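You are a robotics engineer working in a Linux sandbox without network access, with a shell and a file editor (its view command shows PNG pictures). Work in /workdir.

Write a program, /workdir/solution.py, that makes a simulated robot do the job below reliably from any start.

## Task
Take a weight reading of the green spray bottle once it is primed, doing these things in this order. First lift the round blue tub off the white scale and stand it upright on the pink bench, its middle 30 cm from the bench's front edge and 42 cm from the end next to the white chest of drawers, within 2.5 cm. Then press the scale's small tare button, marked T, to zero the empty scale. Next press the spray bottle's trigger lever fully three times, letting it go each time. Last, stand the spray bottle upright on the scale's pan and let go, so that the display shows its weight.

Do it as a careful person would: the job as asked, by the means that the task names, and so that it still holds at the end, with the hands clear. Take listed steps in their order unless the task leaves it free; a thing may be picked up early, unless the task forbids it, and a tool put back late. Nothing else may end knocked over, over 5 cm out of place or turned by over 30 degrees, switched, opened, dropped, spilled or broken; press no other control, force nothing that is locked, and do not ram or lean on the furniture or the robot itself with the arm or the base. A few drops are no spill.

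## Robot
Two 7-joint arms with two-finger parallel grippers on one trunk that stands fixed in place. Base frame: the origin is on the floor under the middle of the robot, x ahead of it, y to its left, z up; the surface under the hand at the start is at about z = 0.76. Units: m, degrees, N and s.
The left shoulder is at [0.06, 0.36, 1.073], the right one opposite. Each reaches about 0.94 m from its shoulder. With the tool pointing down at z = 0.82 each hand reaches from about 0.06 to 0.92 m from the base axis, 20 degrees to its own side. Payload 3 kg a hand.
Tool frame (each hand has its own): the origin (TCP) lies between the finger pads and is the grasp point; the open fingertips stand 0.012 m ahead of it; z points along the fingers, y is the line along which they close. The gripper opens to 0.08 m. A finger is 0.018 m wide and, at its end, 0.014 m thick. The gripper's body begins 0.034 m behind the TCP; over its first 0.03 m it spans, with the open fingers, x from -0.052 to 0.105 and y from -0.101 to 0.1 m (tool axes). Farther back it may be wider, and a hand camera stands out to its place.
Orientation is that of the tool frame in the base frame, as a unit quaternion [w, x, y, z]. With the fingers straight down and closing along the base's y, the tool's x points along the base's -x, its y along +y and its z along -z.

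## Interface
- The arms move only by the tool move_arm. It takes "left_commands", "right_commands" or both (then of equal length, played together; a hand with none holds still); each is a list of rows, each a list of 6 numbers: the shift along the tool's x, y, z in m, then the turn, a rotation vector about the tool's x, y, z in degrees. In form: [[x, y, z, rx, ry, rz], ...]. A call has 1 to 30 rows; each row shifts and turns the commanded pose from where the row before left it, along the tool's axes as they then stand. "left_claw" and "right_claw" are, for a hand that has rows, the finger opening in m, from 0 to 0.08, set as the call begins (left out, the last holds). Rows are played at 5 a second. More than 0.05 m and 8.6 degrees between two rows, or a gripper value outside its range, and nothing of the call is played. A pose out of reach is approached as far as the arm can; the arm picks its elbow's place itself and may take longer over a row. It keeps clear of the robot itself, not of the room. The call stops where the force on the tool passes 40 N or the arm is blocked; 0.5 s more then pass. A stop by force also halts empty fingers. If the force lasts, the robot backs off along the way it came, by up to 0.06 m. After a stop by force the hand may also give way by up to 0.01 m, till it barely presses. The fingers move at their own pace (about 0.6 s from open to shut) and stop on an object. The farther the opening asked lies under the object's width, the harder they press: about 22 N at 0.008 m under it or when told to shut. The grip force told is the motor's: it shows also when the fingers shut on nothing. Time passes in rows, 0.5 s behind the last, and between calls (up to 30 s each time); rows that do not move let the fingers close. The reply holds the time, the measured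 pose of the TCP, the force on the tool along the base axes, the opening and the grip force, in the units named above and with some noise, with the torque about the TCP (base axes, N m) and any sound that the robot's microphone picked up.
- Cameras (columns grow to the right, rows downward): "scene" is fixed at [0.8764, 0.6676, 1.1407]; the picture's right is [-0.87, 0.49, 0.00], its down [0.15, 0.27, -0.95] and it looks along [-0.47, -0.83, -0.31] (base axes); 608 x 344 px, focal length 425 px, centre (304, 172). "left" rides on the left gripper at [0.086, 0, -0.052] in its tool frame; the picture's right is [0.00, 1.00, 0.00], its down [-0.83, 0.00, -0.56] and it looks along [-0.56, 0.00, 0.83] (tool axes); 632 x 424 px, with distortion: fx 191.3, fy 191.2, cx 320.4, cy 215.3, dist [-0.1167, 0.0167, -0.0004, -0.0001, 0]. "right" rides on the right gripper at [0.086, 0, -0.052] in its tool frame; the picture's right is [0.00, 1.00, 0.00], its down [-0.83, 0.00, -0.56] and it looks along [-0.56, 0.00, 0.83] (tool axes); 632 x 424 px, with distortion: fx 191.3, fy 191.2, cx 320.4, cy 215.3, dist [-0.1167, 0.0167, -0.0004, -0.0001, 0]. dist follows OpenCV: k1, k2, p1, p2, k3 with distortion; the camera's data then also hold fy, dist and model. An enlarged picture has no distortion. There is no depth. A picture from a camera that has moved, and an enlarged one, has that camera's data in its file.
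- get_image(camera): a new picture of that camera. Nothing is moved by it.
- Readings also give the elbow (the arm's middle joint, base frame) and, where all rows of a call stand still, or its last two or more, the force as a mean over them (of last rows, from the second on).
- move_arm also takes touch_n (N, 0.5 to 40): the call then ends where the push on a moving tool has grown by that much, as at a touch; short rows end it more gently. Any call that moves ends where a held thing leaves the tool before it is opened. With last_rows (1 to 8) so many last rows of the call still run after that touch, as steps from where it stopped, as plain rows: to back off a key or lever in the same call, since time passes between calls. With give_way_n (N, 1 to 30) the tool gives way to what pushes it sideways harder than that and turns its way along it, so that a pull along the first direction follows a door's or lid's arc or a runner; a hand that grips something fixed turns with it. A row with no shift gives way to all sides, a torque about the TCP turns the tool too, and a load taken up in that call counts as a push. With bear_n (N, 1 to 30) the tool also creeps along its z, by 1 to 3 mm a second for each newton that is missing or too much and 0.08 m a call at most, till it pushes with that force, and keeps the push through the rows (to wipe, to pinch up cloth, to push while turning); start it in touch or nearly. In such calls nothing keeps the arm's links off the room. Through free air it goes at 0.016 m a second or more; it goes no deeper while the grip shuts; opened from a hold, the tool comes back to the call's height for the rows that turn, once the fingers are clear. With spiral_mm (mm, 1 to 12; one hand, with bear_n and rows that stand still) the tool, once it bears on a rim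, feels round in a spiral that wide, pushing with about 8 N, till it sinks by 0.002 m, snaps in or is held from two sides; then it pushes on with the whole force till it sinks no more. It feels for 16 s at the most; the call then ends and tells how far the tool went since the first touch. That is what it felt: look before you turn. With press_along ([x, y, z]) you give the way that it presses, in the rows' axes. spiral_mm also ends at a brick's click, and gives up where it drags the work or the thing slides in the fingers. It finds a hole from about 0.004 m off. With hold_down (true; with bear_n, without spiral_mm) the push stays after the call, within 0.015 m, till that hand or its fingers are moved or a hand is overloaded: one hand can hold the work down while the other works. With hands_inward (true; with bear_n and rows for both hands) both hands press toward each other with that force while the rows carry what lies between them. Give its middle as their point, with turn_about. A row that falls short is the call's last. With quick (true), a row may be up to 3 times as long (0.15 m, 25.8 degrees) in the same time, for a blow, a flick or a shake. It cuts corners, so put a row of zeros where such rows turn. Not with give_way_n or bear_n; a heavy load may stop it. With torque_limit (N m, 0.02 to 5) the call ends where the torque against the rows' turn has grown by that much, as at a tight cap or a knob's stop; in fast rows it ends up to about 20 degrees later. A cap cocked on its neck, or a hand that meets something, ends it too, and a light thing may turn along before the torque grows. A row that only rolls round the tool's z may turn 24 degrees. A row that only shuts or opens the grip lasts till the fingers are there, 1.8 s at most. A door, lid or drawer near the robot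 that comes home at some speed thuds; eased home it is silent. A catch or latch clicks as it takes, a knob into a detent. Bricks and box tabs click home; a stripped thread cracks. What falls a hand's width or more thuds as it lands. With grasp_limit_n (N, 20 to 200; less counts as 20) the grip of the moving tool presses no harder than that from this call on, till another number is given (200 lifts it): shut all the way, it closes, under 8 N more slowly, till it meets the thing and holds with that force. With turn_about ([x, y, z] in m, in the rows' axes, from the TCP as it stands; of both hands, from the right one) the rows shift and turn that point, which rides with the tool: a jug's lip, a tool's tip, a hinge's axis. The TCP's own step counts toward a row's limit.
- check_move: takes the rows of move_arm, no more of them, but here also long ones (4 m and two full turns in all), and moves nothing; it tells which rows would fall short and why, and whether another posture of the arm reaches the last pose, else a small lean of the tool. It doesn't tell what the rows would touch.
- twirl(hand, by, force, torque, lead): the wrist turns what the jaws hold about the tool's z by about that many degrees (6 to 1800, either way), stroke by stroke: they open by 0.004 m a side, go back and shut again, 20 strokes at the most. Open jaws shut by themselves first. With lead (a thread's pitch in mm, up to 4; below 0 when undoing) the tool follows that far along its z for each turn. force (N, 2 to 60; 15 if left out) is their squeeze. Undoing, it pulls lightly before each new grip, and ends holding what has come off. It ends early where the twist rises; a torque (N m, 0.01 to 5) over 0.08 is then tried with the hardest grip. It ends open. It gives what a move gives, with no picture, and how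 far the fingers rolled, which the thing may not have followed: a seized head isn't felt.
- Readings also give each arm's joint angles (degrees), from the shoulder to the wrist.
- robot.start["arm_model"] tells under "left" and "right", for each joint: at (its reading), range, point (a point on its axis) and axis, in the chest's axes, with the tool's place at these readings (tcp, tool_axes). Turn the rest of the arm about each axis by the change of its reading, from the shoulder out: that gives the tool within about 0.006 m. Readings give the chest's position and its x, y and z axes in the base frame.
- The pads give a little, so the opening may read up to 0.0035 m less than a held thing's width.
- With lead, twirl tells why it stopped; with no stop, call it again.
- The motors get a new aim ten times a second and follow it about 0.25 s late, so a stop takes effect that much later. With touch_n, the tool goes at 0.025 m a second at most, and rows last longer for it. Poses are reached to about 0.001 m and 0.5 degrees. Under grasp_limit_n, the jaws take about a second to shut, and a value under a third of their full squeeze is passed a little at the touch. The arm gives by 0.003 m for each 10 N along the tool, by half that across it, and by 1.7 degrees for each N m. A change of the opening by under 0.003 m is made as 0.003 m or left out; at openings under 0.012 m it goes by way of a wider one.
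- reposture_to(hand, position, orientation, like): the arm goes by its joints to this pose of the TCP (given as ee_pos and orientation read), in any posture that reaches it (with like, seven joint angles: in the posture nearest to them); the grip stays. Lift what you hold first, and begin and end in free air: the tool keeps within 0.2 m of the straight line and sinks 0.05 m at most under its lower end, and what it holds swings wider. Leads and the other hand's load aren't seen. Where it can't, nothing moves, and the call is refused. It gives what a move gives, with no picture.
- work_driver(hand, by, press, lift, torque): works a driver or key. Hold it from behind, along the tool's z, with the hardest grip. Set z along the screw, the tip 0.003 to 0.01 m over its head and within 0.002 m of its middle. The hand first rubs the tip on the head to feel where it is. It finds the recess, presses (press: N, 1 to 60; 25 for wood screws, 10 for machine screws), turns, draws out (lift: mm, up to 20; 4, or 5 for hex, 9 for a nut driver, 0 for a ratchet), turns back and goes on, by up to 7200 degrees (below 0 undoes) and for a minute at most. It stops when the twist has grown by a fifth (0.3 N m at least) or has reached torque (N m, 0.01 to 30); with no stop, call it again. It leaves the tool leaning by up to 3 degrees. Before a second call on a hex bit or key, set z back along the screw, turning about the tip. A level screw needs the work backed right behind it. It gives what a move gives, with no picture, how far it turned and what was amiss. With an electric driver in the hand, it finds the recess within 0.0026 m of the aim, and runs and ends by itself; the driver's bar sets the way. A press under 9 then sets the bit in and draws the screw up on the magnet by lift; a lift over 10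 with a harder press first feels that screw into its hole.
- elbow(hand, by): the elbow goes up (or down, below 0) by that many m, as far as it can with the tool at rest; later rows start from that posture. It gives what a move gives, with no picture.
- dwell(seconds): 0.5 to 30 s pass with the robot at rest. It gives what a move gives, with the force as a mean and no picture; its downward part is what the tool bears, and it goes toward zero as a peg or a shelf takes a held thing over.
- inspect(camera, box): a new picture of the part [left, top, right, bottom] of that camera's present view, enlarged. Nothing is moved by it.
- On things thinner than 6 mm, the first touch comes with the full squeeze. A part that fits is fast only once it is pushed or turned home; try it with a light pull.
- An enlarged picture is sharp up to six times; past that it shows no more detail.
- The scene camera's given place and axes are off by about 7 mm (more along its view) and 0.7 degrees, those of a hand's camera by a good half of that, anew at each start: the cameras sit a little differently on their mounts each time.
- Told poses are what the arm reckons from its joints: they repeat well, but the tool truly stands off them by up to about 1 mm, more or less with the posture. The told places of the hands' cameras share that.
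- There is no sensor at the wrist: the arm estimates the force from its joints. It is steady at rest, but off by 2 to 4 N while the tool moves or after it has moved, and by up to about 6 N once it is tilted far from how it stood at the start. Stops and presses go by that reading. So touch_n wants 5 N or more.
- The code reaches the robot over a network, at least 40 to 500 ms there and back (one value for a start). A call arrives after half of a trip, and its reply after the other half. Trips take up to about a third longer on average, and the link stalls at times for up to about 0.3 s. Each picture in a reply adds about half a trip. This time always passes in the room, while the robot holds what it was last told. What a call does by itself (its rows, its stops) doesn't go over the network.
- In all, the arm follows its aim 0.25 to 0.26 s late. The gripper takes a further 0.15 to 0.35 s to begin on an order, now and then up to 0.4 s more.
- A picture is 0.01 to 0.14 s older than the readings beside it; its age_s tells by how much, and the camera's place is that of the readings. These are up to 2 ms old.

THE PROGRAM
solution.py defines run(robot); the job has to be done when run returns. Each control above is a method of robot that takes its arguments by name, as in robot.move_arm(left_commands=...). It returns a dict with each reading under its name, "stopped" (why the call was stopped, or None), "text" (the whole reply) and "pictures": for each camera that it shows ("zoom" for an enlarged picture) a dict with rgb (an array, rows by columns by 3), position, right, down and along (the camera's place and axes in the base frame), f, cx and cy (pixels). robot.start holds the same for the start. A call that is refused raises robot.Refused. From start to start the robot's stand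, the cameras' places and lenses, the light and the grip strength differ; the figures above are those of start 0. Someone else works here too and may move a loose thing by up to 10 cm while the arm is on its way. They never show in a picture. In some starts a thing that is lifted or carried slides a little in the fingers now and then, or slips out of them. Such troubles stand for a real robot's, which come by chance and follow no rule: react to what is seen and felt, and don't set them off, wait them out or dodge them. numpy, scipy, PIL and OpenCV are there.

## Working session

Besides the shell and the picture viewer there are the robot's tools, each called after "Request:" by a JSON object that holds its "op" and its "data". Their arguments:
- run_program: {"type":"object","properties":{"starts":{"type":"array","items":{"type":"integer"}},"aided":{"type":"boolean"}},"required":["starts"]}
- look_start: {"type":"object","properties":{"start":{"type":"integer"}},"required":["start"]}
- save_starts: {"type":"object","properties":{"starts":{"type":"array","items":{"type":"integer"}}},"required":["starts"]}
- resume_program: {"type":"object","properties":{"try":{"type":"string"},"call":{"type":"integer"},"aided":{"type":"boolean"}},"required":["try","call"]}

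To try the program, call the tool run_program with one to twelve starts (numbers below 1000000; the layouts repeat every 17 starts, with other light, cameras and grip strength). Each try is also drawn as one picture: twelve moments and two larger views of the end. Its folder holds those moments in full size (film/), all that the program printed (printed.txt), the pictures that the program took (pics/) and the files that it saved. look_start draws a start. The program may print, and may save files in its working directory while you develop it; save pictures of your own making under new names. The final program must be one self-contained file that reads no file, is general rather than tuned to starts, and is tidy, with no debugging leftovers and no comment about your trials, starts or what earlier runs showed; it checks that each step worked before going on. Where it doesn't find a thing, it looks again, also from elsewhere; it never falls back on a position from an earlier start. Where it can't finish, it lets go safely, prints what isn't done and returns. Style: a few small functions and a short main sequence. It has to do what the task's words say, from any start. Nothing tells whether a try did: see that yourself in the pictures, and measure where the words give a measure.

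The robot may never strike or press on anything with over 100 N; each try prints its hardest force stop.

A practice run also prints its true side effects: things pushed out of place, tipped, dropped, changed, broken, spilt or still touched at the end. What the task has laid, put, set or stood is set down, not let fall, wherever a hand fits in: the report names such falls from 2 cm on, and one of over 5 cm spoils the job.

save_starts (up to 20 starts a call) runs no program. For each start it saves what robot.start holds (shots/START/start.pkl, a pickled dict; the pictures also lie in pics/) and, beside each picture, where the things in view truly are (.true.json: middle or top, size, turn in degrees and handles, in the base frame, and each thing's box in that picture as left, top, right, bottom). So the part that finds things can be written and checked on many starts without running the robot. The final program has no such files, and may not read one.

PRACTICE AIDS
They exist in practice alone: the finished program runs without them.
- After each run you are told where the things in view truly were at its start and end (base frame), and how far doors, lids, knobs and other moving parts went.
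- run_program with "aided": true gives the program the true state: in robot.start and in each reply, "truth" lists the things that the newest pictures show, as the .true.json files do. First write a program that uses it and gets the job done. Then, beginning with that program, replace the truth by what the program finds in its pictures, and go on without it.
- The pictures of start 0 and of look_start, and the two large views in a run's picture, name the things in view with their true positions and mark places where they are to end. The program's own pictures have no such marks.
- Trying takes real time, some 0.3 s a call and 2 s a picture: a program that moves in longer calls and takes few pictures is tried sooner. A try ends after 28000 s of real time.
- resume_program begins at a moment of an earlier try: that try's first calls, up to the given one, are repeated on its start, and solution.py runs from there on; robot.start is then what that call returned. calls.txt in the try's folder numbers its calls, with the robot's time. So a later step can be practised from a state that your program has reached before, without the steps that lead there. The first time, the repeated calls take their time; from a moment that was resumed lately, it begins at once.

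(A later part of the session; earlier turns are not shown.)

```bash
cd /workdir && grep -n "" runs/019_start4/log.txt | sed -n '/STEP prime/,/STEP weigh/p' | sed 's/ q \[[^]]*\]//' | cut -c1-190 | sed -n 12,45p; grep -n "left the tool" -r runs/019_start4/calls.txt | cut -c1-400
```

```text
72:   63 track spray bottle [  0.5698  -0.0497   0.76   269.25  ] err [-0.2  0.   0.  -0.8] q 0.60
73:64 move t 82.8 [0.5704, -0.0647, 0.9243] claw 0.064 w 0.0637 0.5 F [1.7, -2.4, -2.1] 
74:65 move t 84.1 [0.5695, -0.0634, 0.9239] claw 0.0605 w 0.0617 7.1 F [1.9, -1.9, -2.1] 
75:66 move t 85.6 [0.5697, -0.058, 0.9238] claw 0.046 w 0.0505 23.8 F [1.7, -3.2, -2.6]  heard: click
76:67 move t 86.5 [0.5696, -0.0582, 0.924] claw 0.08 w 0.0797 0.2 F [1.7, -3.7, -2.5] 
77:    TRUE water spray bottle [0.57, -0.058, 0.873] -> [0.568, -0.063, 0.874] yaw 89.0 tilt 2
78:   68 track spray bottle [  0.5688  -0.0537   0.76   270.375 ] err [0.6 1.  0.  1.4] q 0.60
79:69 move t 87.8 [0.5685, -0.0673, 0.9247] claw None w 0.0794 0.0 F [2.7, -1.9, -2.2] 
80:    TRUE water spray bottle [0.568, -0.063, 0.874] -> [0.568, -0.066, 0.873] yaw 89.0 tilt 0
81:   70 track spray bottle [  0.5673  -0.0577   0.76   268.875 ] err [-0.9  0.   0.  -0.1] q 0.57
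82:71 move t 89.0 [0.5674, -0.0728, 0.9238] claw None w 0.0794 0.2 F [3.9, -1.1, -2.7] 
83:   72 track spray bottle [  0.5673  -0.0582   0.76   268.875 ] err [-0.9 -0.5  0.  -0.1] q 0.59
84:73 move t 90.4 [0.5674, -0.0729, 0.9235] claw 0.064 w 0.0635 0.1 F [3.7, -1.8, -2.8] 
85:74 move t 92.4 [0.5663, -0.0724, 0.9247] claw 0.0605 w 0.0616 7.5 F [3.5, -1.6, -3.5] 
86:75 move t 93.7 [0.5675, -0.0657, 0.9244] claw 0.046 w 0.0506 24.0 F [3.9, -1.4, -2.7]  heard: click
87:76 move t 95.3 [0.5675, -0.0657, 0.9236] claw 0.08 w 0.0796 0.1 F [4.0, -0.6, -2.0] 
88:    TRUE water spray bottle [0.568, -0.066, 0.873] -> [0.567, -0.063, 0.873] yaw 88.0 tilt 0
89:   77 track spray bottle [  0.5673  -0.0547   0.76   267.375 ] err [-0.   0.   0.  -0.6] q 0.58
90:78 move t 96.3 [0.5664, -0.0702, 0.9239] claw None w 0.0796 0.1 F [3.0, -0.5, -2.0] 
91:   79 track spray bottle [  0.5673  -0.0547   0.76   267.375 ] err [-0.   0.   0.  -0.6] q 0.60
92:80 move t 97.7 [0.5669, -0.0692, 0.9237] claw 0.064 w 0.0637 0.2 F [2.6, -1.3, -2.4] 
93:81 move t 99.3 [0.5666, -0.0682, 0.9243] claw 0.0605 w 0.0622 6.4 F [1.8, -1.5, -2.5] stopped in row 1 (left hand): the held thing left the tool; the commanded pose is now the measured on
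94:82 move t 100.6 [0.567, -0.0624, 0.9242] claw 0.046 w 0.0503 20.7 F [2.8, -2.2, -2.3]  heard: click
95:83 move t 101.8 [0.567, -0.0626, 0.9245] claw 0.08 w 0.08 0.1 F [2.5, -2.8, -2.1] 
96:    TRUE water spray bottle [0.567, -0.063, 0.873] -> [0.567, -0.069, 0.875] yaw 87.0 tilt 3
97:   84 track spray bottle [  0.5683  -0.0597   0.76   269.625 ] err [0.8 1.  0.  2.6] q 0.59
98:85 move t 103.1 [0.5683, -0.0746, 0.9238] claw None w 0.08 0.1 F [2.2, -2.3, -2.3] 
99:    TRUE water spray bottle [0.567, -0.069, 0.875] -> [0.566, -0.075, 0.873] yaw 88.0 tilt 0
100:   86 track spray bottle [  0.5663  -0.0667   0.76   267.375 ] err [-0.   0.   0.  -0.6] q 0.56
101:87 move t 104.2 [0.5646, -0.0808, 0.9235] claw None w 0.08 0.1 F [1.9, -3.7, -1.5] 
102:   88 track spray bottle [  0.5663  -0.0672   0.76   267.375 ] err [-0.  -0.5  0.  -0.6] q 0.59
103:89 move t 105.1 [0.5651, -0.0812, 0.9236] claw 0.08 w 0.08 0.1 F [1.6, -3.5, -1.6] 
104:90 move t 107.9 [0.4561, -0.0759, 0.9331] claw None w 0.08 0.1 F [2.2, -3.4, -1.4] 
105:91 move t 109.8 [0.4556, -0.0757, 1.1806] claw None w 0.08 0.0 F [3.1, -2.3, -3.5] 
```

Request:
{"op": "run_program", "data": {"starts": [7,8,9,10,11,12,13,14,15,16], "aided": true}}

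```text
start 7: the program ran to its end; ended at 155 s after 117 calls; force stops 0; side effects: none; picture: runs/020_start7/film.png
truly, at the start (base frame, m): hair mask tub middle [0.628, 0.11, 0.799], turned 90.0 degrees; packing bench top [0.75, -0.53, 0.76], turned 90.0 degrees; kitchen scale tare button middle [0.524, 0.055, 0.779], slid to -0.0 (shut 0.0, open 0.002); water spray bottle trigger middle [0.57, -0.089, 0.941], turned to -0.0 degrees (shut 0.0, open 20.0); water spray bottle middle [0.57, -0.058, 0.873], turned 90.0 degrees; kitchen scale pan top [0.628, 0.11, 0.778], turned -90.0 degrees; olive handbag flap middle [0.618, -0.27, 0.888], turned to -0.0 degrees (shut 0.0, open 150.0); desk fan vanes middle [0.879, 0.08, 1.025], turned to -0.0 degrees (shut 0.0, open 180.0); olive handbag middle [0.64, -0.27, 0.83], turned -90.0 degrees; hair mask tub lid middle [0.628, 0.11, 0.817], turned 90.0 degrees; index card middle [0.565, -0.06, 0.76], turned -180.0 degrees; kitchen scale middle [0.61, 0.11, 0.769], turned -90.0 degrees; desk fan middle [0.92, 0.075, 0.959], turned -98.0 degrees; desk fan speed dial middle [0.85, 0.084, 0.807], turned to 0.0 degrees (shut 0.0, open 120.0); index card middle [0.7, -0.06, 0.76], turned -180.0 degrees; ink pad middle [0.805, -0.19, 0.768], turned -90.0 degrees
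truly, at the end (base frame, m): hair mask tub middle [0.524, -0.197, 0.781], turned 90.0 degrees; packing bench top [0.75, -0.53, 0.76], turned 90.0 degrees; kitchen scale tare button middle [0.524, 0.055, 0.779], slid to -0.0 (shut 0.0, open 0.002); water spray bottle trigger middle [0.629, 0.073, 0.958], turned to -0.0 degrees (shut 0.0, open 20.0); water spray bottle middle [0.629, 0.104, 0.89], turned 90.0 degrees; kitchen scale pan top [0.628, 0.11, 0.778], turned -90.0 degrees; kitchen scale middle [0.61, 0.11, 0.769], turned -90.0 degrees; olive handbag flap middle [0.618, -0.27, 0.888], turned to -0.0 degrees (shut 0.0, open 150.0); highlighter box middle [0.59, -0.48, 0.764], turned -48.0 degrees; nude eyeshadow palette lid middle [0.61, -0.59, 0.771], turned to -0.0 degrees (shut 0.0, open 120.0); nude eyeshadow palette middle [0.61, -0.59, 0.764], turned -98.0 degrees; index card middle [0.565, -0.06, 0.76], turned -180.0 degrees; binder clip lever middle [0.674, -0.481, 0.768], turned to -0.0 degrees (shut 0.0, open 41.0); desk fan vanes middle [0.879, 0.08, 1.025], turned to -0.0 degrees (shut 0.0, open 180.0)
truly, parts that move: kitchen scale tare button slides from 0 (shut) to 2 (open) mm: -0 at the start, -0 to 1.6 on the way, -0 at the end; water spray bottle trigger turns from 0 (shut) to 20 (open) degrees: -0 at the start, -0 to 20 on the way, -0 at the end; olive handbag flap turns from 0 (shut) to 150 (open) degrees: -0 at the start, -0 to -0 on the way, -0 at the end; desk fan vanes turns from 0 (shut) to 180 (open) degrees: -0 at the start, -0 to -0 on the way, -0 at the end; desk fan speed dial turns from 0 (shut) to 120 (open) degrees: 0 at the start, 0 to 0 on the way, 0 at the end; nude eyeshadow palette lid turns from 0 (shut) to 120 (open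) degrees: -0 at the start, -0 to -0 on the way, -0 at the end; binder clip lever turns from 0 (shut) to 41 (open) degrees: -0 at the start, -0 to -0 on the way, -0 at the end
Done.

start 8: the program ran to its end; ended at 153 s after 109 calls; force stops 0; side effects: none; picture: runs/020_start8/film.png
truly, at the start (base frame, m): hair mask tub middle [0.578, 0.16, 0.799], turned 90.0 degrees; packing bench top [0.7, -0.48, 0.76], turned 90.0 degrees; kitchen scale tare button middle [0.474, 0.105, 0.779], slid to -0.0 (shut 0.0, open 0.002); water spray bottle trigger middle [0.52, -0.039, 0.941], turned to -0.0 degrees (shut 0.0, open 20.0); water spray bottle middle [0.52, -0.009, 0.873], turned 90.0 degrees; kitchen scale pan top [0.578, 0.16, 0.778], turned -90.0 degrees; olive handbag flap middle [0.568, -0.22, 0.888], turned to -0.0 degrees (shut 0.0, open 150.0); olive handbag middle [0.59, -0.22, 0.83], turned -90.0 degrees; hair mask tub lid middle [0.578, 0.16, 0.817], turned 90.0 degrees; desk fan vanes middle [0.829, 0.13, 1.025], turned to -0.0 degrees (shut 0.0, open 180.0); index card middle [0.515, -0.01, 0.76], turned 180.0 degrees; kitchen scale middle [0.56, 0.16, 0.769], turned -90.0 degrees; index card middle [0.65, -0.01, 0.76], turned -180.0 degrees; hand cream pot lid middle [0.695, -0.35, 0.796], turned -90.0 degrees; ink pad middle [0.755, -0.14, 0.768], turned -90.0 degrees; rubber stamp middle [0.75, -0.005, 0.799], turned -90.0 degrees
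truly, at the end (base frame, m): hair mask tub middle [0.477, -0.145, 0.781], turned 89.0 degrees; packing bench top [0.7, -0.48, 0.76], turned 90.0 degrees; kitchen scale tare button middle [0.474, 0.105, 0.779], slid to -0.0 (shut 0.0, open 0.002); water spray bottle trigger middle [0.579, 0.121, 0.958], turned to -0.0 degrees (shut 0.0, open 20.0); water spray bottle middle [0.58, 0.152, 0.89], turned 89.0 degrees; kitchen scale pan top [0.578, 0.16, 0.778], turned -90.0 degrees; kitchen scale middle [0.56, 0.16, 0.769], turned -90.0 degrees; nude eyeshadow palette lid middle [0.56, -0.54, 0.771], turned to -0.0 degrees (shut 0.0, open 120.0); nude eyeshadow palette middle [0.56, -0.54, 0.764], turned -98.0 degrees; highlighter box middle [0.54, -0.43, 0.764], turned -48.0 degrees; index card middle [0.515, -0.01, 0.76], turned -180.0 degrees; desk fan vanes middle [0.829, 0.13, 1.025], turned to -0.0 degrees (shut 0.0, open 180.0); olive handbag flap middle [0.568, -0.22, 0.888], turned to -0.0 degrees (shut 0.0, open 150.0); hair mask tub lid middle [0.477, -0.145, 0.799], turned 89.0 degrees; binder clip lever middle [0.624, -0.431, 0.768], turned to -0.0 degrees (shut 0.0, open 41.0); thin bangle middle [0.595, -0.645, 0.762], turned 120.0 degrees
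truly, parts that move: kitchen scale tare button slides from 0 (shut) to 2 (open) mm: -0 at the start, -0 to 1.6 on the way, -0 at the end; water spray bottle trigger turns from 0 (shut) to 20 (open) degrees: -0 at the start, -0 to 20 on the way, -0 at the end; olive handbag flap turns from 0 (shut) to 150 (open) degrees: -0 at the start, -0 to -0 on the way, -0 at the end; desk fan vanes turns from 0 (shut) to 180 (open) degrees: -0 at the start, -0 to -0 on the way, -0 at the end; nude eyeshadow palette lid turns from 0 (shut) to 120 (open) degrees: -0 at the start, -0 to -0 on the way, -0 at the end; desk fan speed dial turns from 0 (shut) to 120 (open) degrees: 0 at the start, 0 to 0 on the way, 0 at the end; binder clip lever turns from 0 (shut) to 41 (open) degrees: -0 at the start, -0 to -0 on the way, -0 at the end; rose eyeshadow palette lid turns from 0 (shut) to 120 (open) degrees: -0 at the start, -0 to -0 on the way, -0 at the end
Done.

start 9: the program ran to its end; ended at 269 s after 165 calls; force stops 0; side effects: none; picture: runs/020_start9/film.png
truly, at the start (base frame, m): hair mask tub middle [0.628, 0.21, 0.799], turned 90.0 degrees; packing bench top [0.75, -0.43, 0.76], turned 90.0 degrees; kitchen scale tare button middle [0.524, 0.155, 0.779], slid to -0.0 (shut 0.0, open 0.002); water spray bottle trigger middle [0.57, 0.011, 0.941], turned to -0.0 degrees (shut 0.0, open 20.0); water spray bottle middle [0.57, 0.042, 0.873], turned 90.0 degrees; kitchen scale pan top [0.628, 0.21, 0.778], turned -90.0 degrees; olive handbag flap middle [0.618, -0.17, 0.888], turned to -0.0 degrees (shut 0.0, open 150.0); olive handbag middle [0.64, -0.17, 0.83], turned -90.0 degrees; hair mask tub lid middle [0.628, 0.21, 0.817],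 turned 90.0 degrees; kitchen scale middle [0.61, 0.21, 0.769], turned -90.0 degrees; highlighter box middle [0.59, -0.38, 0.764], turned -48.0 degrees; index card middle [0.565, 0.04, 0.76], turned -180.0 degrees; binder clip lever middle [0.674, -0.381, 0.768], turned to -0.0 degrees (shut 0.0, open 41.0); ink pad middle [0.805, -0.09, 0.768], turned -90.0 degrees; index card middle [0.7, 0.04, 0.76], turned -180.0 degrees; nail polish bottle cap middle [0.825, -0.334, 0.797], turned -90.0 degrees
truly, at the end (base frame, m): hair mask tub middle [0.52, -0.093, 0.781], turned 90.0 degrees; packing bench top [0.75, -0.43, 0.76], turned 90.0 degrees; kitchen scale tare button middle [0.524, 0.155, 0.779], slid to -0.0 (shut 0.0, open 0.002); water spray bottle trigger middle [0.625, 0.176, 0.958], turned to -0.0 degrees (shut 0.0, open 20.0); water spray bottle middle [0.63, 0.206, 0.89], turned 81.0 degrees; kitchen scale pan top [0.628, 0.21, 0.778], turned -90.0 degrees; index card middle [0.565, 0.04, 0.76], turned -180.0 degrees; hair mask tub lid middle [0.52, -0.093, 0.799], turned 90.0 degrees; kitchen scale middle [0.61, 0.21, 0.769], turned -90.0 degrees; nude eyeshadow palette lid middle [0.61, -0.49, 0.771], turned to -0.0 degrees (shut 0.0, open 120.0); nude eyeshadow palette middle [0.61, -0.49, 0.764], turned -98.0 degrees; makeup brush middle [0.52, -0.74, 0.776], turned 94.0 degrees; olive handbag flap middle [0.618, -0.17, 0.888], turned to -0.0 degrees (shut 0.0, open 150.0); highlighter box middle [0.59, -0.38, 0.764], turned -48.0 degrees; makeup brush middle [0.585, -0.74, 0.776], turned 87.0 degrees; thin bangle middle [0.645, -0.595, 0.762], turned 120.0 degrees
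truly, parts that move: kitchen scale tare button slides from 0 (shut) to 2 (open) mm: -0 at the start, -0 to 1.6 on the way, -0 at the end; water spray bottle trigger turns from 0 (shut) to 20 (open) degrees: -0 at the start, -0 to 20 on the way, -0 at the end; olive handbag flap turns from 0 (shut) to 150 (open) degrees: -0 at the start, -0 to -0 on the way, -0 at the end; binder clip lever turns from 0 (shut) to 41 (open) degrees: -0 at the start, -0 to -0 on the way, -0 at the end; nude eyeshadow palette lid turns from 0 (shut) to 120 (open) degrees: -0 at the start, -0 to -0 on the way, -0 at the end; desk fan vanes turns from 0 (shut) to 180 (open) degrees: -0 at the start, -0 to -0 on the way, -0 at the end; desk fan speed dial turns from 0 (shut) to 120 (open) degrees: 0 at the start, 0 to 0 on the way, 0 at the end
weigh: the bottle does not stand on the pan
weigh: the bottle does not stand on the pan
weigh: the bottle does not stand on the pan
Done.

start 10: the program ran to its end; ended at 157 s after 117 calls; force stops 0; side effects: none; picture: runs/020_start10/film.png
truly, at the start (base frame, m): hair mask tub middle [0.628, 0.11, 0.799], turned 90.0 degrees; packing bench top [0.75, -0.53, 0.76], turned 90.0 degrees; kitchen scale tare button middle [0.524, 0.055, 0.779], slid to -0.0 (shut 0.0, open 0.002); water spray bottle trigger middle [0.57, -0.089, 0.941], turned to -0.0 degrees (shut 0.0, open 20.0); water spray bottle middle [0.57, -0.059, 0.873], turned 90.0 degrees; kitchen scale pan top [0.628, 0.11, 0.778], turned -90.0 degrees; olive handbag flap middle [0.618, -0.27, 0.888], turned to -0.0 degrees (shut 0.0, open 150.0); hair mask tub lid middle [0.628, 0.11, 0.817], turned 90.0 degrees; olive handbag middle [0.64, -0.27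, 0.83], turned -90.0 degrees; kitchen scale middle [0.61, 0.11, 0.769], turned -90.0 degrees; desk fan vanes middle [0.879, 0.08, 1.025], turned to -0.0 degrees (shut 0.0, open 180.0); face cloth middle [0.819, 0.471, 0.803], its own corners [[0.974, 0.313, 0.803], [0.977, 0.615, 0.803], [0.673, 0.623, 0.803], [0.671, 0.321, 0.803]], 100% lying open; hand cream pot lid middle [0.745, -0.4, 0.796], turned -90.0 degrees; desk fan speed dial middle [0.85, 0.084, 0.807], turned to 0.0 degrees (shut 0.0, open 120.0); highlighter box middle [0.59, -0.48, 0.764], turned -48.0 degrees; hand cream pot middle [0.745, -0.4, 0.779], turned -90.0 degrees
truly, at the end (base frame, m): hair mask tub middle [0.525, -0.197, 0.781], turned 90.0 degrees; packing bench top [0.75, -0.53, 0.76], turned 90.0 degrees; kitchen scale tare button middle [0.524, 0.055, 0.779], slid to -0.0 (shut 0.0, open 0.002); water spray bottle trigger middle [0.629, 0.074, 0.958], turned to -0.0 degrees (shut 0.0, open 20.0); water spray bottle middle [0.629, 0.105, 0.89], turned 91.0 degrees; kitchen scale pan top [0.628, 0.11, 0.778], turned -90.0 degrees; kitchen scale middle [0.61, 0.11, 0.769], turned -90.0 degrees; olive handbag flap middle [0.618, -0.27, 0.888], turned to -0.0 degrees (shut 0.0, open 150.0); highlighter box middle [0.59, -0.48, 0.764], turned -48.0 degrees; nude eyeshadow palette lid middle [0.61, -0.59, 0.771], turned to -0.0 degrees (shut 0.0, open 120.0); nude eyeshadow palette middle [0.61, -0.59, 0.764], turned -98.0 degrees; index card middle [0.565, -0.06, 0.76], turned -180.0 degrees; binder clip lever middle [0.674, -0.481, 0.768], turned to -0.0 degrees (shut 0.0, open 41.0); desk fan vanes middle [0.879, 0.08, 1.025], turned to -0.0 degrees (shut 0.0, open 180.0)
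truly, parts that move: kitchen scale tare button slides from 0 (shut) to 2 (open) mm: -0 at the start, -0 to 1.6 on the way, -0 at the end; water spray bottle trigger turns from 0 (shut) to 20 (open) degrees: -0 at the start, -0 to 20 on the way, -0 at the end; olive handbag flap turns from 0 (shut) to 150 (open) degrees: -0 at the start, -0 to -0 on the way, -0 at the end; desk fan vanes turns from 0 (shut) to 180 (open) degrees: -0 at the start, -0 to -0 on the way, -0 at the end; desk fan speed dial turns from 0 (shut) to 120 (open) degrees: 0 at the start, 0 to 0 on the way, 0 at the end; nude eyeshadow palette lid turns from 0 (shut) to 120 (open) degrees: -0 at the start, -0 to -0 on the way, -0 at the end; binder clip lever turns from 0 (shut) to 41 (open) degrees: -0 at the start, -0 to -0 on the way, -0 at the end
Done.

start 11: the program ran to its end; ended at 161 s after 113 calls; force stops 0; side effects: none; picture: runs/020_start11/film.png
truly, at the start (base frame, m): hair mask tub middle [0.578, 0.16, 0.799], turned 90.0 degrees; packing bench top [0.7, -0.48, 0.76], turned 90.0 degrees; kitchen scale tare button middle [0.474, 0.105, 0.779], slid to -0.0 (shut 0.0, open 0.002); water spray bottle trigger middle [0.52, -0.039, 0.941], turned to -0.0 degrees (shut 0.0, open 20.0); water spray bottle middle [0.52, -0.008, 0.873], turned 90.0 degrees; kitchen scale pan top [0.578, 0.16, 0.778], turned -90.0 degrees; olive handbag flap middle [0.568, -0.22, 0.888], turned to -0.0 degrees (shut 0.0, open 150.0); desk fan vanes middle [0.829, 0.13, 1.025], turned to -0.0 degrees (shut 0.0, open 180.0); hair mask tub lid middle [0.578, 0.16, 0.817], turned 90.0 degrees; olive handbag middle [0.59, -0.22, 0.83], turned -90.0 degrees; kitchen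 scale middle [0.56, 0.16, 0.769], turned -90.0 degrees; desk fan speed dial middle [0.8, 0.134, 0.807], turned to 0.0 degrees (shut 0.0, open 120.0); desk fan middle [0.87, 0.125, 0.959], turned -98.0 degrees; hand cream pot lid middle [0.695, -0.35, 0.796], turned -90.0 degrees; hand cream pot middle [0.695, -0.35, 0.779], turned -90.0 degrees; ink pad middle [0.755, -0.14, 0.768], turned -90.0 degrees
truly, at the end (base frame, m): hair mask tub middle [0.477, -0.148, 0.781], turned 90.0 degrees; packing bench top [0.7, -0.48, 0.76], turned 90.0 degrees; kitchen scale tare button middle [0.474, 0.105, 0.779], slid to -0.0 (shut 0.0, open 0.002); water spray bottle trigger middle [0.578, 0.123, 0.958], turned to -0.0 degrees (shut 0.0, open 20.0); water spray bottle middle [0.579, 0.154, 0.89], turned 88.0 degrees; kitchen scale pan top [0.578, 0.16, 0.778], turned -90.0 degrees; kitchen scale middle [0.56, 0.16, 0.769], turned -90.0 degrees; nude eyeshadow palette lid middle [0.56, -0.54, 0.771], turned to -0.0 degrees (shut 0.0, open 120.0); nude eyeshadow palette middle [0.56, -0.54, 0.764], turned -98.0 degrees; highlighter box middle [0.54, -0.43, 0.764], turned -48.0 degrees; index card middle [0.515, -0.009, 0.76], turned -180.0 degrees; desk fan vanes middle [0.829, 0.13, 1.025], turned to -0.0 degrees (shut 0.0, open 180.0); olive handbag flap middle [0.568, -0.22, 0.888], turned to -0.0 degrees (shut 0.0, open 150.0); binder clip lever middle [0.624, -0.431, 0.768], turned to -0.0 degrees (shut 0.0, open 41.0); hair mask tub lid middle [0.477, -0.148, 0.799], turned 90.0 degrees; thin bangle middle [0.595, -0.645, 0.762], turned 120.0 degrees
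truly, parts that move: kitchen scale tare button slides from 0 (shut) to 2 (open) mm: -0 at the start, -0 to 1.5 on the way, -0 at the end; water spray bottle trigger turns from 0 (shut) to 20 (open) degrees: -0 at the start, -0 to 20 on the way, -0 at the end; olive handbag flap turns from 0 (shut) to 150 (open) degrees: -0 at the start, -0 to -0 on the way, -0 at the end; desk fan vanes turns from 0 (shut) to 180 (open) degrees: -0 at the start, -0 to -0 on the way, -0 at the end; desk fan speed dial turns from 0 (shut) to 120 (open) degrees: 0 at the start, 0 to 0 on the way, 0 at the end; nude eyeshadow palette lid turns from 0 (shut) to 120 (open) degrees: -0 at the start, -0 to -0 on the way, -0 at the end; binder clip lever turns from 0 (shut) to 41 (open) degrees: -0 at the start, -0 to -0 on the way, -0 at the end
Done.

start 12: the program ran to its end; ended at 154 s after 117 calls; force stops 0; side effects: none; picture: runs/020_start12/film.png
truly, at the start (base frame, m): hair mask tub middle [0.628, 0.11, 0.799], turned 90.0 degrees; packing bench top [0.75, -0.53, 0.76], turned 90.0 degrees; kitchen scale tare button middle [0.524, 0.055, 0.779], slid to -0.0 (shut 0.0, open 0.002); water spray bottle trigger middle [0.57, -0.089, 0.941], turned to -0.0 degrees (shut 0.0, open 20.0); water spray bottle middle [0.57, -0.059, 0.873], turned 90.0 degrees; kitchen scale pan top [0.628, 0.11, 0.778], turned -90.0 degrees; olive handbag flap middle [0.618, -0.27, 0.888], turned to -0.0 degrees (shut 0.0, open 150.0); olive handbag middle [0.64, -0.27, 0.83], turned -90.0 degrees; hair mask tub lid middle [0.628, 0.11, 0.817], turned 90.0 degrees; desk fan vanes middle [0.879, 0.08, 1.025], turned to -0.0 degrees (shut 0.0, open 180.0); kitchen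 scale middle [0.61, 0.11, 0.769], turned -90.0 degrees; hand cream pot lid middle [0.745, -0.4, 0.796], turned -90.0 degrees; highlighter box middle [0.59, -0.48, 0.764], turned -48.0 degrees; hand cream pot middle [0.745, -0.4, 0.779], turned -90.0 degrees; binder clip lever middle [0.674, -0.481, 0.768], turned to -0.0 degrees (shut 0.0, open 41.0); face cloth middle [0.819, 0.471, 0.803], its own corners [[0.974, 0.313, 0.803], [0.977, 0.615, 0.803], [0.673, 0.623, 0.803], [0.671, 0.321, 0.803]], 100% lying open
truly, at the end (base frame, m): hair mask tub middle [0.522, -0.196, 0.781], turned 90.0 degrees; packing bench top [0.75, -0.53, 0.76], turned 90.0 degrees; kitchen scale tare button middle [0.524, 0.055, 0.779], slid to -0.0 (shut 0.0, open 0.002); water spray bottle trigger middle [0.63, 0.072, 0.958], turned to -0.0 degrees (shut 0.0, open 20.0); water spray bottle middle [0.633, 0.102, 0.89], turned 86.0 degrees; kitchen scale pan top [0.628, 0.11, 0.778], turned -90.0 degrees; kitchen scale middle [0.61, 0.11, 0.769], turned -90.0 degrees; olive handbag flap middle [0.618, -0.27, 0.888], turned to -0.0 degrees (shut 0.0, open 150.0); highlighter box middle [0.59, -0.48, 0.764], turned -48.0 degrees; nude eyeshadow palette lid middle [0.61, -0.59, 0.771], turned to -0.0 degrees (shut 0.0, open 120.0); nude eyeshadow palette middle [0.61, -0.59, 0.764], turned -98.0 degrees; index card middle [0.565, -0.059, 0.76], turned -180.0 degrees; binder clip lever middle [0.674, -0.481, 0.768], turned to -0.0 degrees (shut 0.0, open 41.0); desk fan vanes middle [0.879, 0.08, 1.025], turned to -0.0 degrees (shut 0.0, open 180.0); olive handbag middle [0.64, -0.27, 0.83], turned -90.0 degrees
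truly, parts that move: kitchen scale tare button slides from 0 (shut) to 2 (open) mm: -0 at the start, -0 to 1.5 on the way, -0 at the end; water spray bottle trigger turns from 0 (shut) to 20 (open) degrees: -0 at the start, -0 to 20 on the way, -0 at the end; olive handbag flap turns from 0 (shut) to 150 (open) degrees: -0 at the start, -0 to -0 on the way, -0 at the end; desk fan vanes turns from 0 (shut) to 180 (open) degrees: -0 at the start, -0 to -0 on the way, -0 at the end; binder clip lever turns from 0 (shut) to 41 (open) degrees: -0 at the start, -0 to -0 on the way, -0 at the end; nude eyeshadow palette lid turns from 0 (shut) to 120 (open) degrees: -0 at the start, -0 to -0 on the way, -0 at the end; desk fan speed dial turns from 0 (shut) to 120 (open) degrees: 0 at the start, 0 to 0 on the way, 0 at the end
Done.

start 13: the program ran to its end; ended at 182 s after 111 calls; force stops 0; side effects: none; picture: runs/020_start13/film.png
truly, at the start (base frame, m): hair mask tub middle [0.578, 0.16, 0.799], turned 90.0 degrees; packing bench top [0.7, -0.48, 0.76], turned 90.0 degrees; kitchen scale tare button middle [0.474, 0.105, 0.779], slid to -0.0 (shut 0.0, open 0.002); water spray bottle trigger middle [0.52, -0.039, 0.941], turned to -0.0 degrees (shut 0.0, open 20.0); water spray bottle middle [0.52, -0.008, 0.873], turned 90.0 degrees; kitchen scale pan top [0.578, 0.16, 0.778], turned -90.0 degrees; olive handbag flap middle [0.568, -0.22, 0.888], turned to -0.0 degrees (shut 0.0, open 150.0); hair mask tub lid middle [0.578, 0.16, 0.817], turned 90.0 degrees; desk fan vanes middle [0.829, 0.13, 1.025], turned to -0.0 degrees (shut 0.0, open 180.0); olive handbag middle [0.59, -0.22, 0.83], turned -90.0 degrees; kitchen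 scale middle [0.56, 0.16, 0.769], turned -90.0 degrees; desk fan speed dial middle [0.8, 0.134, 0.807], turned to 0.0 degrees (shut 0.0, open 120.0); desk fan middle [0.87, 0.125, 0.959], turned -98.0 degrees; ink pad middle [0.755, -0.14, 0.768], turned -90.0 degrees; index card middle [0.65, -0.01, 0.76], turned -180.0 degrees; index card middle [0.515, -0.01, 0.76], turned -180.0 degrees
truly, at the end (base frame, m): hair mask tub middle [0.474, -0.144, 0.781], turned 90.0 degrees; packing bench top [0.7, -0.48, 0.76], turned 90.0 degrees; kitchen scale tare button middle [0.474, 0.105, 0.779], slid to -0.0 (shut 0.0, open 0.002); water spray bottle trigger middle [0.578, 0.124, 0.958], turned to -0.0 degrees (shut 0.0, open 20.0); water spray bottle middle [0.581, 0.155, 0.89], turned 86.0 degrees; kitchen scale pan top [0.578, 0.16, 0.778], turned -90.0 degrees; kitchen scale middle [0.56, 0.16, 0.769], turned -90.0 degrees; nude eyeshadow palette lid middle [0.56, -0.54, 0.771], turned to -0.0 degrees (shut 0.0, open 120.0); nude eyeshadow palette middle [0.56, -0.54, 0.764], turned -98.0 degrees; highlighter box middle [0.54, -0.43, 0.764], turned -48.0 degrees; index card middle [0.515, -0.009, 0.76], turned -180.0 degrees; desk fan vanes middle [0.829, 0.13, 1.025], turned to -0.0 degrees (shut 0.0, open 180.0); olive handbag flap middle [0.568, -0.22, 0.888], turned to -0.0 degrees (shut 0.0, open 150.0); hair mask tub lid middle [0.474, -0.144, 0.799], turned 90.0 degrees; binder clip lever middle [0.624, -0.431, 0.768], turned to -0.0 degrees (shut 0.0, open 41.0); thin bangle middle [0.595, -0.645, 0.762], turned 120.0 degrees
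truly, parts that move: kitchen scale tare button slides from 0 (shut) to 2 (open) mm: -0 at the start, -0 to 1.6 on the way, -0 at the end; water spray bottle trigger turns from 0 (shut) to 20 (open) degrees: -0 at the start, -0 to 20 on the way, -0 at the end; olive handbag flap turns from 0 (shut) to 150 (open) degrees: -0 at the start, -0 to -0 on the way, -0 at the end; desk fan vanes turns from 0 (shut) to 180 (open) degrees: -0 at the start, -0 to -0 on the way, -0 at the end; desk fan speed dial turns from 0 (shut) to 120 (open) degrees: 0 at the start, 0 to 0 on the way, 0 at the end; nude eyeshadow palette lid turns from 0 (shut) to 120 (open) degrees: -0 at the start, -0 to -0 on the way, -0 at the end; binder clip lever turns from 0 (shut) to 41 (open) degrees: -0 at the start, -0 to -0 on the way, -0 at the end; rose eyeshadow palette lid turns from 0 (shut) to 120 (open) degrees: -0 at the start, -0 to -0 on the way, -0 at the end
Done.

start 14: the program ran to its end; ended at 168 s after 121 calls; force stops 0; side effects: none; picture: runs/020_start14/film.png
truly, at the start (base frame, m): hair mask tub middle [0.628, 0.11, 0.799], turned 90.0 degrees; packing bench top [0.75, -0.53, 0.76], turned 90.0 degrees; kitchen scale tare button middle [0.524, 0.055, 0.779], slid to -0.0 (shut 0.0, open 0.002); water spray bottle trigger middle [0.57, -0.089, 0.941], turned to -0.0 degrees (shut 0.0, open 20.0); water spray bottle middle [0.57, -0.058, 0.873], turned 90.0 degrees; kitchen scale pan top [0.628, 0.11, 0.778], turned -90.0 degrees; olive handbag flap middle [0.618, -0.27, 0.888], turned to -0.0 degrees (shut 0.0, open 150.0); olive handbag middle [0.64, -0.27, 0.83], turned -90.0 degrees; hand cream pot lid middle [0.745, -0.4, 0.796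], turned -90.0 degrees; hair mask tub lid middle [0.628, 0.11, 0.817], turned 90.0 degrees; hand cream pot middle [0.745, -0.4, 0.779], turned -90.0 degrees; binder clip lever middle [0.674, -0.481, 0.768], turned to -0.0 degrees (shut 0.0, open 41.0); highlighter box middle [0.59, -0.48, 0.764], turned -48.0 degrees; nail polish bottle cap middle [0.825, -0.434, 0.797], turned -90.0 degrees; kitchen scale middle [0.61, 0.11, 0.769], turned -90.0 degrees; ink pad middle [0.805, -0.19, 0.768], turned -90.0 degrees
truly, at the end (base frame, m): hair mask tub middle [0.524, -0.197, 0.781], turned 89.0 degrees; packing bench top [0.75, -0.53, 0.76], turned 90.0 degrees; kitchen scale tare button middle [0.524, 0.055, 0.779], slid to -0.0 (shut 0.0, open 0.002); water spray bottle trigger middle [0.63, 0.072, 0.958], turned to -0.0 degrees (shut 0.0, open 20.0); water spray bottle middle [0.63, 0.103, 0.89], turned 91.0 degrees; kitchen scale pan top [0.628, 0.11, 0.778], turned -90.0 degrees; olive handbag flap middle [0.618, -0.27, 0.888], turned to -0.0 degrees (shut 0.0, open 150.0); highlighter box middle [0.59, -0.48, 0.764], turned -48.0 degrees; nude eyeshadow palette lid middle [0.61, -0.59, 0.771], turned to -0.0 degrees (shut 0.0, open 120.0); nude eyeshadow palette middle [0.61, -0.59, 0.764], turned -98.0 degrees; kitchen scale middle [0.61, 0.11, 0.769], turned -90.0 degrees; binder clip lever middle [0.674, -0.481, 0.768], turned to -0.0 degrees (shut 0.0, open 41.0); binder clip middle [0.675, -0.483, 0.764], turned -170.0 degrees
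truly, parts that move: kitchen scale tare button slides from 0 (shut) to 2 (open) mm: -0 at the start, -0 to 1.5 on the way, -0 at the end; water spray bottle trigger turns from 0 (shut) to 20 (open) degrees: -0 at the start, -0 to 20 on the way, -0 at the end; olive handbag flap turns from 0 (shut) to 150 (open) degrees: -0 at the start, -0 to -0 on the way, -0 at the end; binder clip lever turns from 0 (shut) to 41 (open) degrees: -0 at the start, -0 to -0 on the way, -0 at the end; desk fan vanes turns from 0 (shut) to 180 (open) degrees: -0 at the start, -0 to -0 on the way, -0 at the end; nude eyeshadow palette lid turns from 0 (shut) to 120 (open) degrees: -0 at the start, -0 to -0 on the way, -0 at the end; desk fan speed dial turns from 0 (shut) to 120 (open) degrees: 0 at the start, 0 to 0 on the way, 0 at the end
Done.

start 15: the program ran to its end; ended at 173 s after 115 calls; force stops 0; side effects: none; picture: runs/020_start15/film.png
truly, at the start (base frame, m): hair mask tub middle [0.578, 0.16, 0.799], turned 90.0 degrees; packing bench top [0.7, -0.48, 0.76], turned 90.0 degrees; kitchen scale tare button middle [0.474, 0.105, 0.779], slid to -0.0 (shut 0.0, open 0.002); water spray bottle trigger middle [0.52, -0.039, 0.941], turned to -0.0 degrees (shut 0.0, open 20.0); water spray bottle middle [0.52, -0.009, 0.873], turned 90.0 degrees; kitchen scale pan top [0.578, 0.16, 0.778], turned -90.0 degrees; olive handbag flap middle [0.568, -0.22, 0.888], turned to -0.0 degrees (shut 0.0, open 150.0); hair mask tub lid middle [0.578, 0.16, 0.817], turned 90.0 degrees; olive handbag middle [0.59, -0.22, 0.83], turned -90.0 degrees; kitchen scale middle [0.56, 0.16, 0.769], turned -90.0 degrees; desk fan vanes middle [0.829, 0.13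, 1.025], turned to -0.0 degrees (shut 0.0, open 180.0); ink pad middle [0.755, -0.14, 0.768], turned -90.0 degrees; hand cream pot lid middle [0.695, -0.35, 0.796], turned -90.0 degrees; rubber stamp middle [0.75, -0.005, 0.799], turned -90.0 degrees; hand cream pot middle [0.695, -0.35, 0.779], turned -90.0 degrees; index card middle [0.65, -0.01, 0.76], turned -180.0 degrees
truly, at the end (base frame, m): hair mask tub middle [0.477, -0.149, 0.781], turned 90.0 degrees; packing bench top [0.7, -0.48, 0.76], turned 90.0 degrees; kitchen scale tare button middle [0.474, 0.105, 0.779], slid to -0.0 (shut 0.0, open 0.002); water spray bottle trigger middle [0.581, 0.114, 0.958], turned to -0.0 degrees (shut 0.0, open 20.0); water spray bottle middle [0.582, 0.145, 0.89], turned 88.0 degrees; kitchen scale pan top [0.578, 0.16, 0.778], turned -90.0 degrees; kitchen scale middle [0.56, 0.16, 0.769], turned -90.0 degrees; nude eyeshadow palette lid middle [0.56, -0.54, 0.771], turned to -0.0 degrees (shut 0.0, open 120.0); nude eyeshadow palette middle [0.56, -0.54, 0.764], turned -98.0 degrees; highlighter box middle [0.54, -0.43, 0.764], turned -48.0 degrees; index card middle [0.515, -0.01, 0.76], turned 180.0 degrees; desk fan vanes middle [0.829, 0.13, 1.025], turned to -0.0 degrees (shut 0.0, open 180.0); olive handbag flap middle [0.568, -0.22, 0.888], turned to -0.0 degrees (shut 0.0, open 150.0); binder clip lever middle [0.624, -0.431, 0.768], turned to -0.0 degrees (shut 0.0, open 41.0); thin bangle middle [0.595, -0.645, 0.762], turned 120.0 degrees; hair mask tub lid middle [0.477, -0.149, 0.799], turned 90.0 degrees
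truly, parts that move: kitchen scale tare button slides from 0 (shut) to 2 (open) mm: -0 at the start, -0 to 1.6 on the way, -0 at the end; water spray bottle trigger turns from 0 (shut) to 20 (open) degrees: -0 at the start, -0 to 20 on the way, -0 at the end; olive handbag flap turns from 0 (shut) to 150 (open) degrees: -0 at the start, -0 to -0 on the way, -0 at the end; desk fan vanes turns from 0 (shut) to 180 (open) degrees: -0 at the start, -0 to -0 on the way, -0 at the end; nude eyeshadow palette lid turns from 0 (shut) to 120 (open) degrees: -0 at the start, -0 to -0 on the way, -0 at the end; desk fan speed dial turns from 0 (shut) to 120 (open) degrees: 0 at the start, 0 to 0 on the way, 0 at the end; binder clip lever turns from 0 (shut) to 41 (open) degrees: -0 at the start, -0 to -0 on the way, -0 at the end
Done.

start 16: the program ran to its end; ended at 190 s after 115 calls; force stops 0; side effects: none; picture: runs/020_start16/film.png
truly, at the start (base frame, m): hair mask tub middle [0.578, 0.16, 0.799], turned 90.0 degrees; packing bench top [0.7, -0.48, 0.76], turned 90.0 degrees; kitchen scale tare button middle [0.474, 0.105, 0.779], slid to -0.0 (shut 0.0, open 0.002); water spray bottle trigger middle [0.52, -0.039, 0.941], turned to -0.0 degrees (shut 0.0, open 20.0); water spray bottle middle [0.52, -0.008, 0.873], turned 90.0 degrees; kitchen scale pan top [0.578, 0.16, 0.778], turned -90.0 degrees; olive handbag flap middle [0.568, -0.22, 0.888], turned to -0.0 degrees (shut 0.0, open 150.0); olive handbag middle [0.59, -0.22, 0.83], turned -90.0 degrees; hair mask tub lid middle [0.578, 0.16, 0.817], turned 90.0 degrees; hand cream pot lid middle [0.695, -0.35, 0.796], turned -90.0 degrees; hand cream pot middle [0.695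, -0.35, 0.779], turned -90.0 degrees; nail polish bottle cap middle [0.775, -0.384, 0.797], turned -90.0 degrees; ink pad middle [0.755, -0.14, 0.768], turned -90.0 degrees; kitchen scale middle [0.56, 0.16, 0.769], turned -90.0 degrees; nail polish bottle cap middle [0.769, -0.432, 0.797], turned -90.0 degrees; nail polish bottle middle [0.775, -0.384, 0.781], turned -90.0 degrees
truly, at the end (base frame, m): hair mask tub middle [0.479, -0.148, 0.781], turned 90.0 degrees; packing bench top [0.7, -0.48, 0.76], turned 90.0 degrees; kitchen scale tare button middle [0.474, 0.105, 0.779], slid to -0.0 (shut 0.0, open 0.002); water spray bottle trigger middle [0.581, 0.12, 0.958], turned to -0.0 degrees (shut 0.0, open 20.0); water spray bottle middle [0.583, 0.15, 0.89], turned 87.0 degrees; kitchen scale pan top [0.578, 0.16, 0.778], turned -90.0 degrees; kitchen scale middle [0.56, 0.16, 0.769], turned -90.0 degrees; nude eyeshadow palette lid middle [0.56, -0.54, 0.771], turned to -0.0 degrees (shut 0.0, open 120.0); index card middle [0.517, 0.012, 0.76], turned 179.0 degrees; nude eyeshadow palette middle [0.56, -0.54, 0.764], turned -98.0 degrees; highlighter box middle [0.54, -0.43, 0.764], turned -48.0 degrees; desk fan vanes middle [0.829, 0.13, 1.025], turned to -0.0 degrees (shut 0.0, open 180.0); olive handbag flap middle [0.568, -0.22, 0.888], turned to -0.0 degrees (shut 0.0, open 150.0); hair mask tub lid middle [0.479, -0.148, 0.799], turned 90.0 degrees; binder clip lever middle [0.624, -0.431, 0.768], turned to -0.0 degrees (shut 0.0, open 41.0); thin bangle middle [0.595, -0.645, 0.762], turned 120.0 degrees
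truly, parts that move: kitchen scale tare button slides from 0 (shut) to 2 (open) mm: -0 at the start, -0 to 1.4 on the way, -0 at the end; water spray bottle trigger turns from 0 (shut) to 20 (open) degrees: -0 at the start, -0 to 20 on the way, -0 at the end; olive handbag flap turns from 0 (shut) to 150 (open) degrees: -0 at the start, -0 to -0 on the way, -0 at the end; desk fan vanes turns from 0 (shut) to 180 (open) degrees: -0 at the start, -0 to -0 on the way, -0 at the end; nude eyeshadow palette lid turns from 0 (shut) to 120 (open) degrees: -0 at the start, -0 to -0 on the way, -0 at the end; desk fan speed dial turns from 0 (shut) to 120 (open) degrees: 0 at the start, 0 to 0 on the way, 0 at the end; binder clip lever turns from 0 (shut) to 41 (open) degrees: -0 at the start, -0 to -0 on the way, -0 at the end
Done.
```

```bash
cd /workdir && python3 my/summ.py 020; grep -n "" runs/020_start9/log.txt | sed -n '/STEP weigh/,$p' | grep -E "search|TRUE|PRINT|track" | cut -c1-150 | head -40
```

```text
== runs/020_start10
   scor[6,1,0,1] ssca[1,4,0,0] none[7:spr,38:sca,41:spr,112:sca] sbot[12,5,18,6] stub[10,1,18,0] ttub[6,1,4,0] tbut[1,2,0,0] tbot[4,2,0,2]
== runs/020_start11
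   scor[5,3,0,0] ssca[2,4,0,1] sbot[10,5,18,5] stub[7,3,18,0] ttub[3,1,5,0] none[40:sca,108:sca] tbut[1,3,0,0] tbot[2,2,0,1]
== runs/020_start12
   scor[3,2,0,0] ssca[5,2,0,1] none[7:spr,40:sca,43:spr,112:sca] sbot[13,5,18,6] stub[10,2,18,0] ttub[8,1,6,0] tbut[1,2,0,0] tbot[2,3,0,2]
== runs/020_start13
   scor[2,6,0,0] ssca[4,5,0,1] sbot[10,5,18,6] stub[9,6,18,0] ttub[5,2,4,0] none[36:sca,106:sca] tbut[1,5,0,0] tbot[1,3,0,2]
== runs/020_start14
   scor[3,1,0,0] ssca[3,2,0,1] none[7:spr,42:sca,45:spr,114:sca,117:spr] sbot[13,4,18,5] stub[11,2,18,0] ttub[8,1,9,0] tbut[1,1,0,0] tbot[2,2,0,2]
== runs/020_start15
   scor[2,0,0,0] ssca[7,4,0,0] sbot[14,3,18,5] stub[14,2,18,0] ttub[6,1,5,0] none[38:sca,110:sca] tbut[0,3,0,0] tbot[4,2,0,3]
== runs/020_start16
   scor[1,2,0,0] ssca[4,3,0,1] sbot[12,3,18,6] stub[12,5,18,0] ttub[4,2,3,0] none[38:sca,88:sca,91:spr,110:sca] tbut[1,0,0,0] tbot[2,4,0,4]
== runs/020_start7
   scor[5,0,0,0] ssca[2,2,0,0] none[7:spr,40:sca,43:spr,112:sca] sbot[13,3,18,6] stub[9,1,18,0] ttub[6,1,4,0] tbut[0,2,0,0] tbot[3,2,1,4]
== runs/020_start8
   scor[0,5,0,0] ssca[3,4,0,1] sbot[12,4,18,5] stub[11,5,18,0] ttub[7,1,8,0] none[36:sca,104:sca] tbut[1,1,0,0] tbot[3,2,0,2]
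== runs/020_start9
   prime 76 move t 117.0 [0.569, 0.0405, 0.9242] claw 0.0605 w 0.0601 8.5 F [0.2, -1.5, -2.6] stopped in row 1 (left hand): the held thing left the tool; the commanded pose is now the measured one
   PRINT weigh: the bottle does not stand on the pan
   weigh TRUE water spray bottle [0.624, 0.202, 0.89] -> [0.59, 0.203, 0.89] yaw 82.0 tilt 0
   PRINT weigh: the bottle does not stand on the pan
   weigh TRUE water spray bottle [0.59, 0.203, 0.89] -> [0.63, 0.206, 0.89] yaw 81.0 tilt 0
   PRINT weigh: the bottle does not stand on the pan
   scor[6,5,0,0] ssca[38,5,0,180] none[7:spr,42:sca,45:spr,94:sca,97:spr,114:sca,156:sca] sbot[13,6,18,9] stub[12,4,18,0] ttub[8,2,10,0] tbut[0,2,0,0] tbot[1,4,0,2]
107:   94 search scale NONE true [0.628 0.21  0.76  0.   ]
109:   96 search scale [0.6246 0.2106 0.76   0.    ] err [-3.4  0.6  0.   0. ] q 0.90
110:   97 search spray bottle NONE true [  0.5699   0.0523   0.76   -96.    ]
112:   99 search spray bottle [  0.5702   0.0543   0.76   264.375 ] err [0.3 2.  0.  0.4] q 0.76
114:   101 track spray bottle [  0.5702   0.0533   0.76   263.625 ] err [ 0.3  1.   0.  -0.4] q 0.63
116:   103 track spray bottle [  0.5692   0.0533   0.76   262.125 ] err [-0.7  1.   0.  -1.9] q 0.69
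118:   105 track spray bottle [  0.5697   0.0538   0.76   262.5   ] err [-0.2  1.5  0.  -1.5] q 0.87
127:    TRUE water spray bottle [0.569, 0.044, 0.873] -> [0.624, 0.202, 0.89] yaw 82.0 tilt 0
128:   114 search scale NONE true [0.628 0.21  0.76  0.   ]
130:   116 search scale [  0.5909   0.2112   0.76   179.625 ] err [-37.1   1.2   0.  179.6] q 0.61
131:   117 search spray bottle [  0.6361   0.2156   0.76   270.75  ] err [ 10.9   5.4 -18.    8.8] q 0.86
134:PRINT weigh: the bottle does not stand on the pan
135:   120 search scale [  0.591    0.2107   0.76   179.625 ] err [-37.    0.7   0.  179.6] q 0.61
136:   121 search spray bottle [  0.636    0.2156   0.76   270.75  ] err [ 10.8   5.4 -18.    8.8] q 0.86
138:   123 track spray bottle [  0.6255   0.2101   0.778  262.5   ] err [ 0.3 -0.1  0.   0.5] q 0.71
140:   125 track spray bottle [  0.6265   0.2101   0.778  262.5   ] err [ 1.3 -0.1  0.   0.5] q 0.65
142:   127 track spray bottle [  0.6255   0.2116   0.778  262.5   ] err [0.3 1.4 0.  0.5] q 0.90
151:    TRUE water spray bottle [0.624, 0.202, 0.89] -> [0.59, 0.203, 0.89] yaw 82.0 tilt 0
152:   136 search scale [0.6318 0.2146 0.76   0.    ] err [3.8 4.6 0.  0. ] q 0.76
153:   137 search spray bottle [  0.6021   0.2123   0.76   264.    ] err [ 10.9   1.1 -18.    2. ] q 0.81
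156:PRINT weigh: the bottle does not stand on the pan
157:   140 search scale [0.6336 0.2144 0.76   0.    ] err [5.6 4.4 0.  0. ] q 0.74
158:   141 search spray bottle [  0.6014   0.2133   0.76   267.    ] err [ 10.2   2.1 -18.    5. ] q 0.81
160:   143 track spray bottle [  0.5919   0.2108   0.778  262.125 ] err [ 0.7 -0.4  0.   0.1] q 0.75
162:   145 track spray bottle [  0.5919   0.2118   0.778  260.25  ] err [ 0.7  0.6  0.  -1.8] q 0.73
164:   147 track spray bottle [  0.5914   0.2128   0.778  260.625 ] err [ 0.2  1.6  0.  -1.4] q 0.87
173:    TRUE water spray bottle [0.59, 0.203, 0.89] -> [0.63, 0.206, 0.89] yaw 81.0 tilt 0
174:   156 search scale NONE true [0.628 0.21  0.76  0.   ]
176:   158 search scale [  0.5905   0.2107   0.76   179.25  ] err [-37.5   0.7   0.  179.2] q 0.61
177:   159 search spray bottle [  0.6439   0.2199   0.76   269.25  ] err [ 12.6   5.7 -18.    8.2] q 0.86
180:PRINT weigh: the bottle does not stand on the pan
181:   162 search scale [0.6274 0.2113 0.76   0.375 ] err [-0.6  1.3  0.   0.4] q 0.70
182:   163 search spray bottle [  0.6434   0.2197   0.76   270.375 ] err [ 12.1   5.5 -18.    9.4] q 0.87
185:PRINT Done.
```

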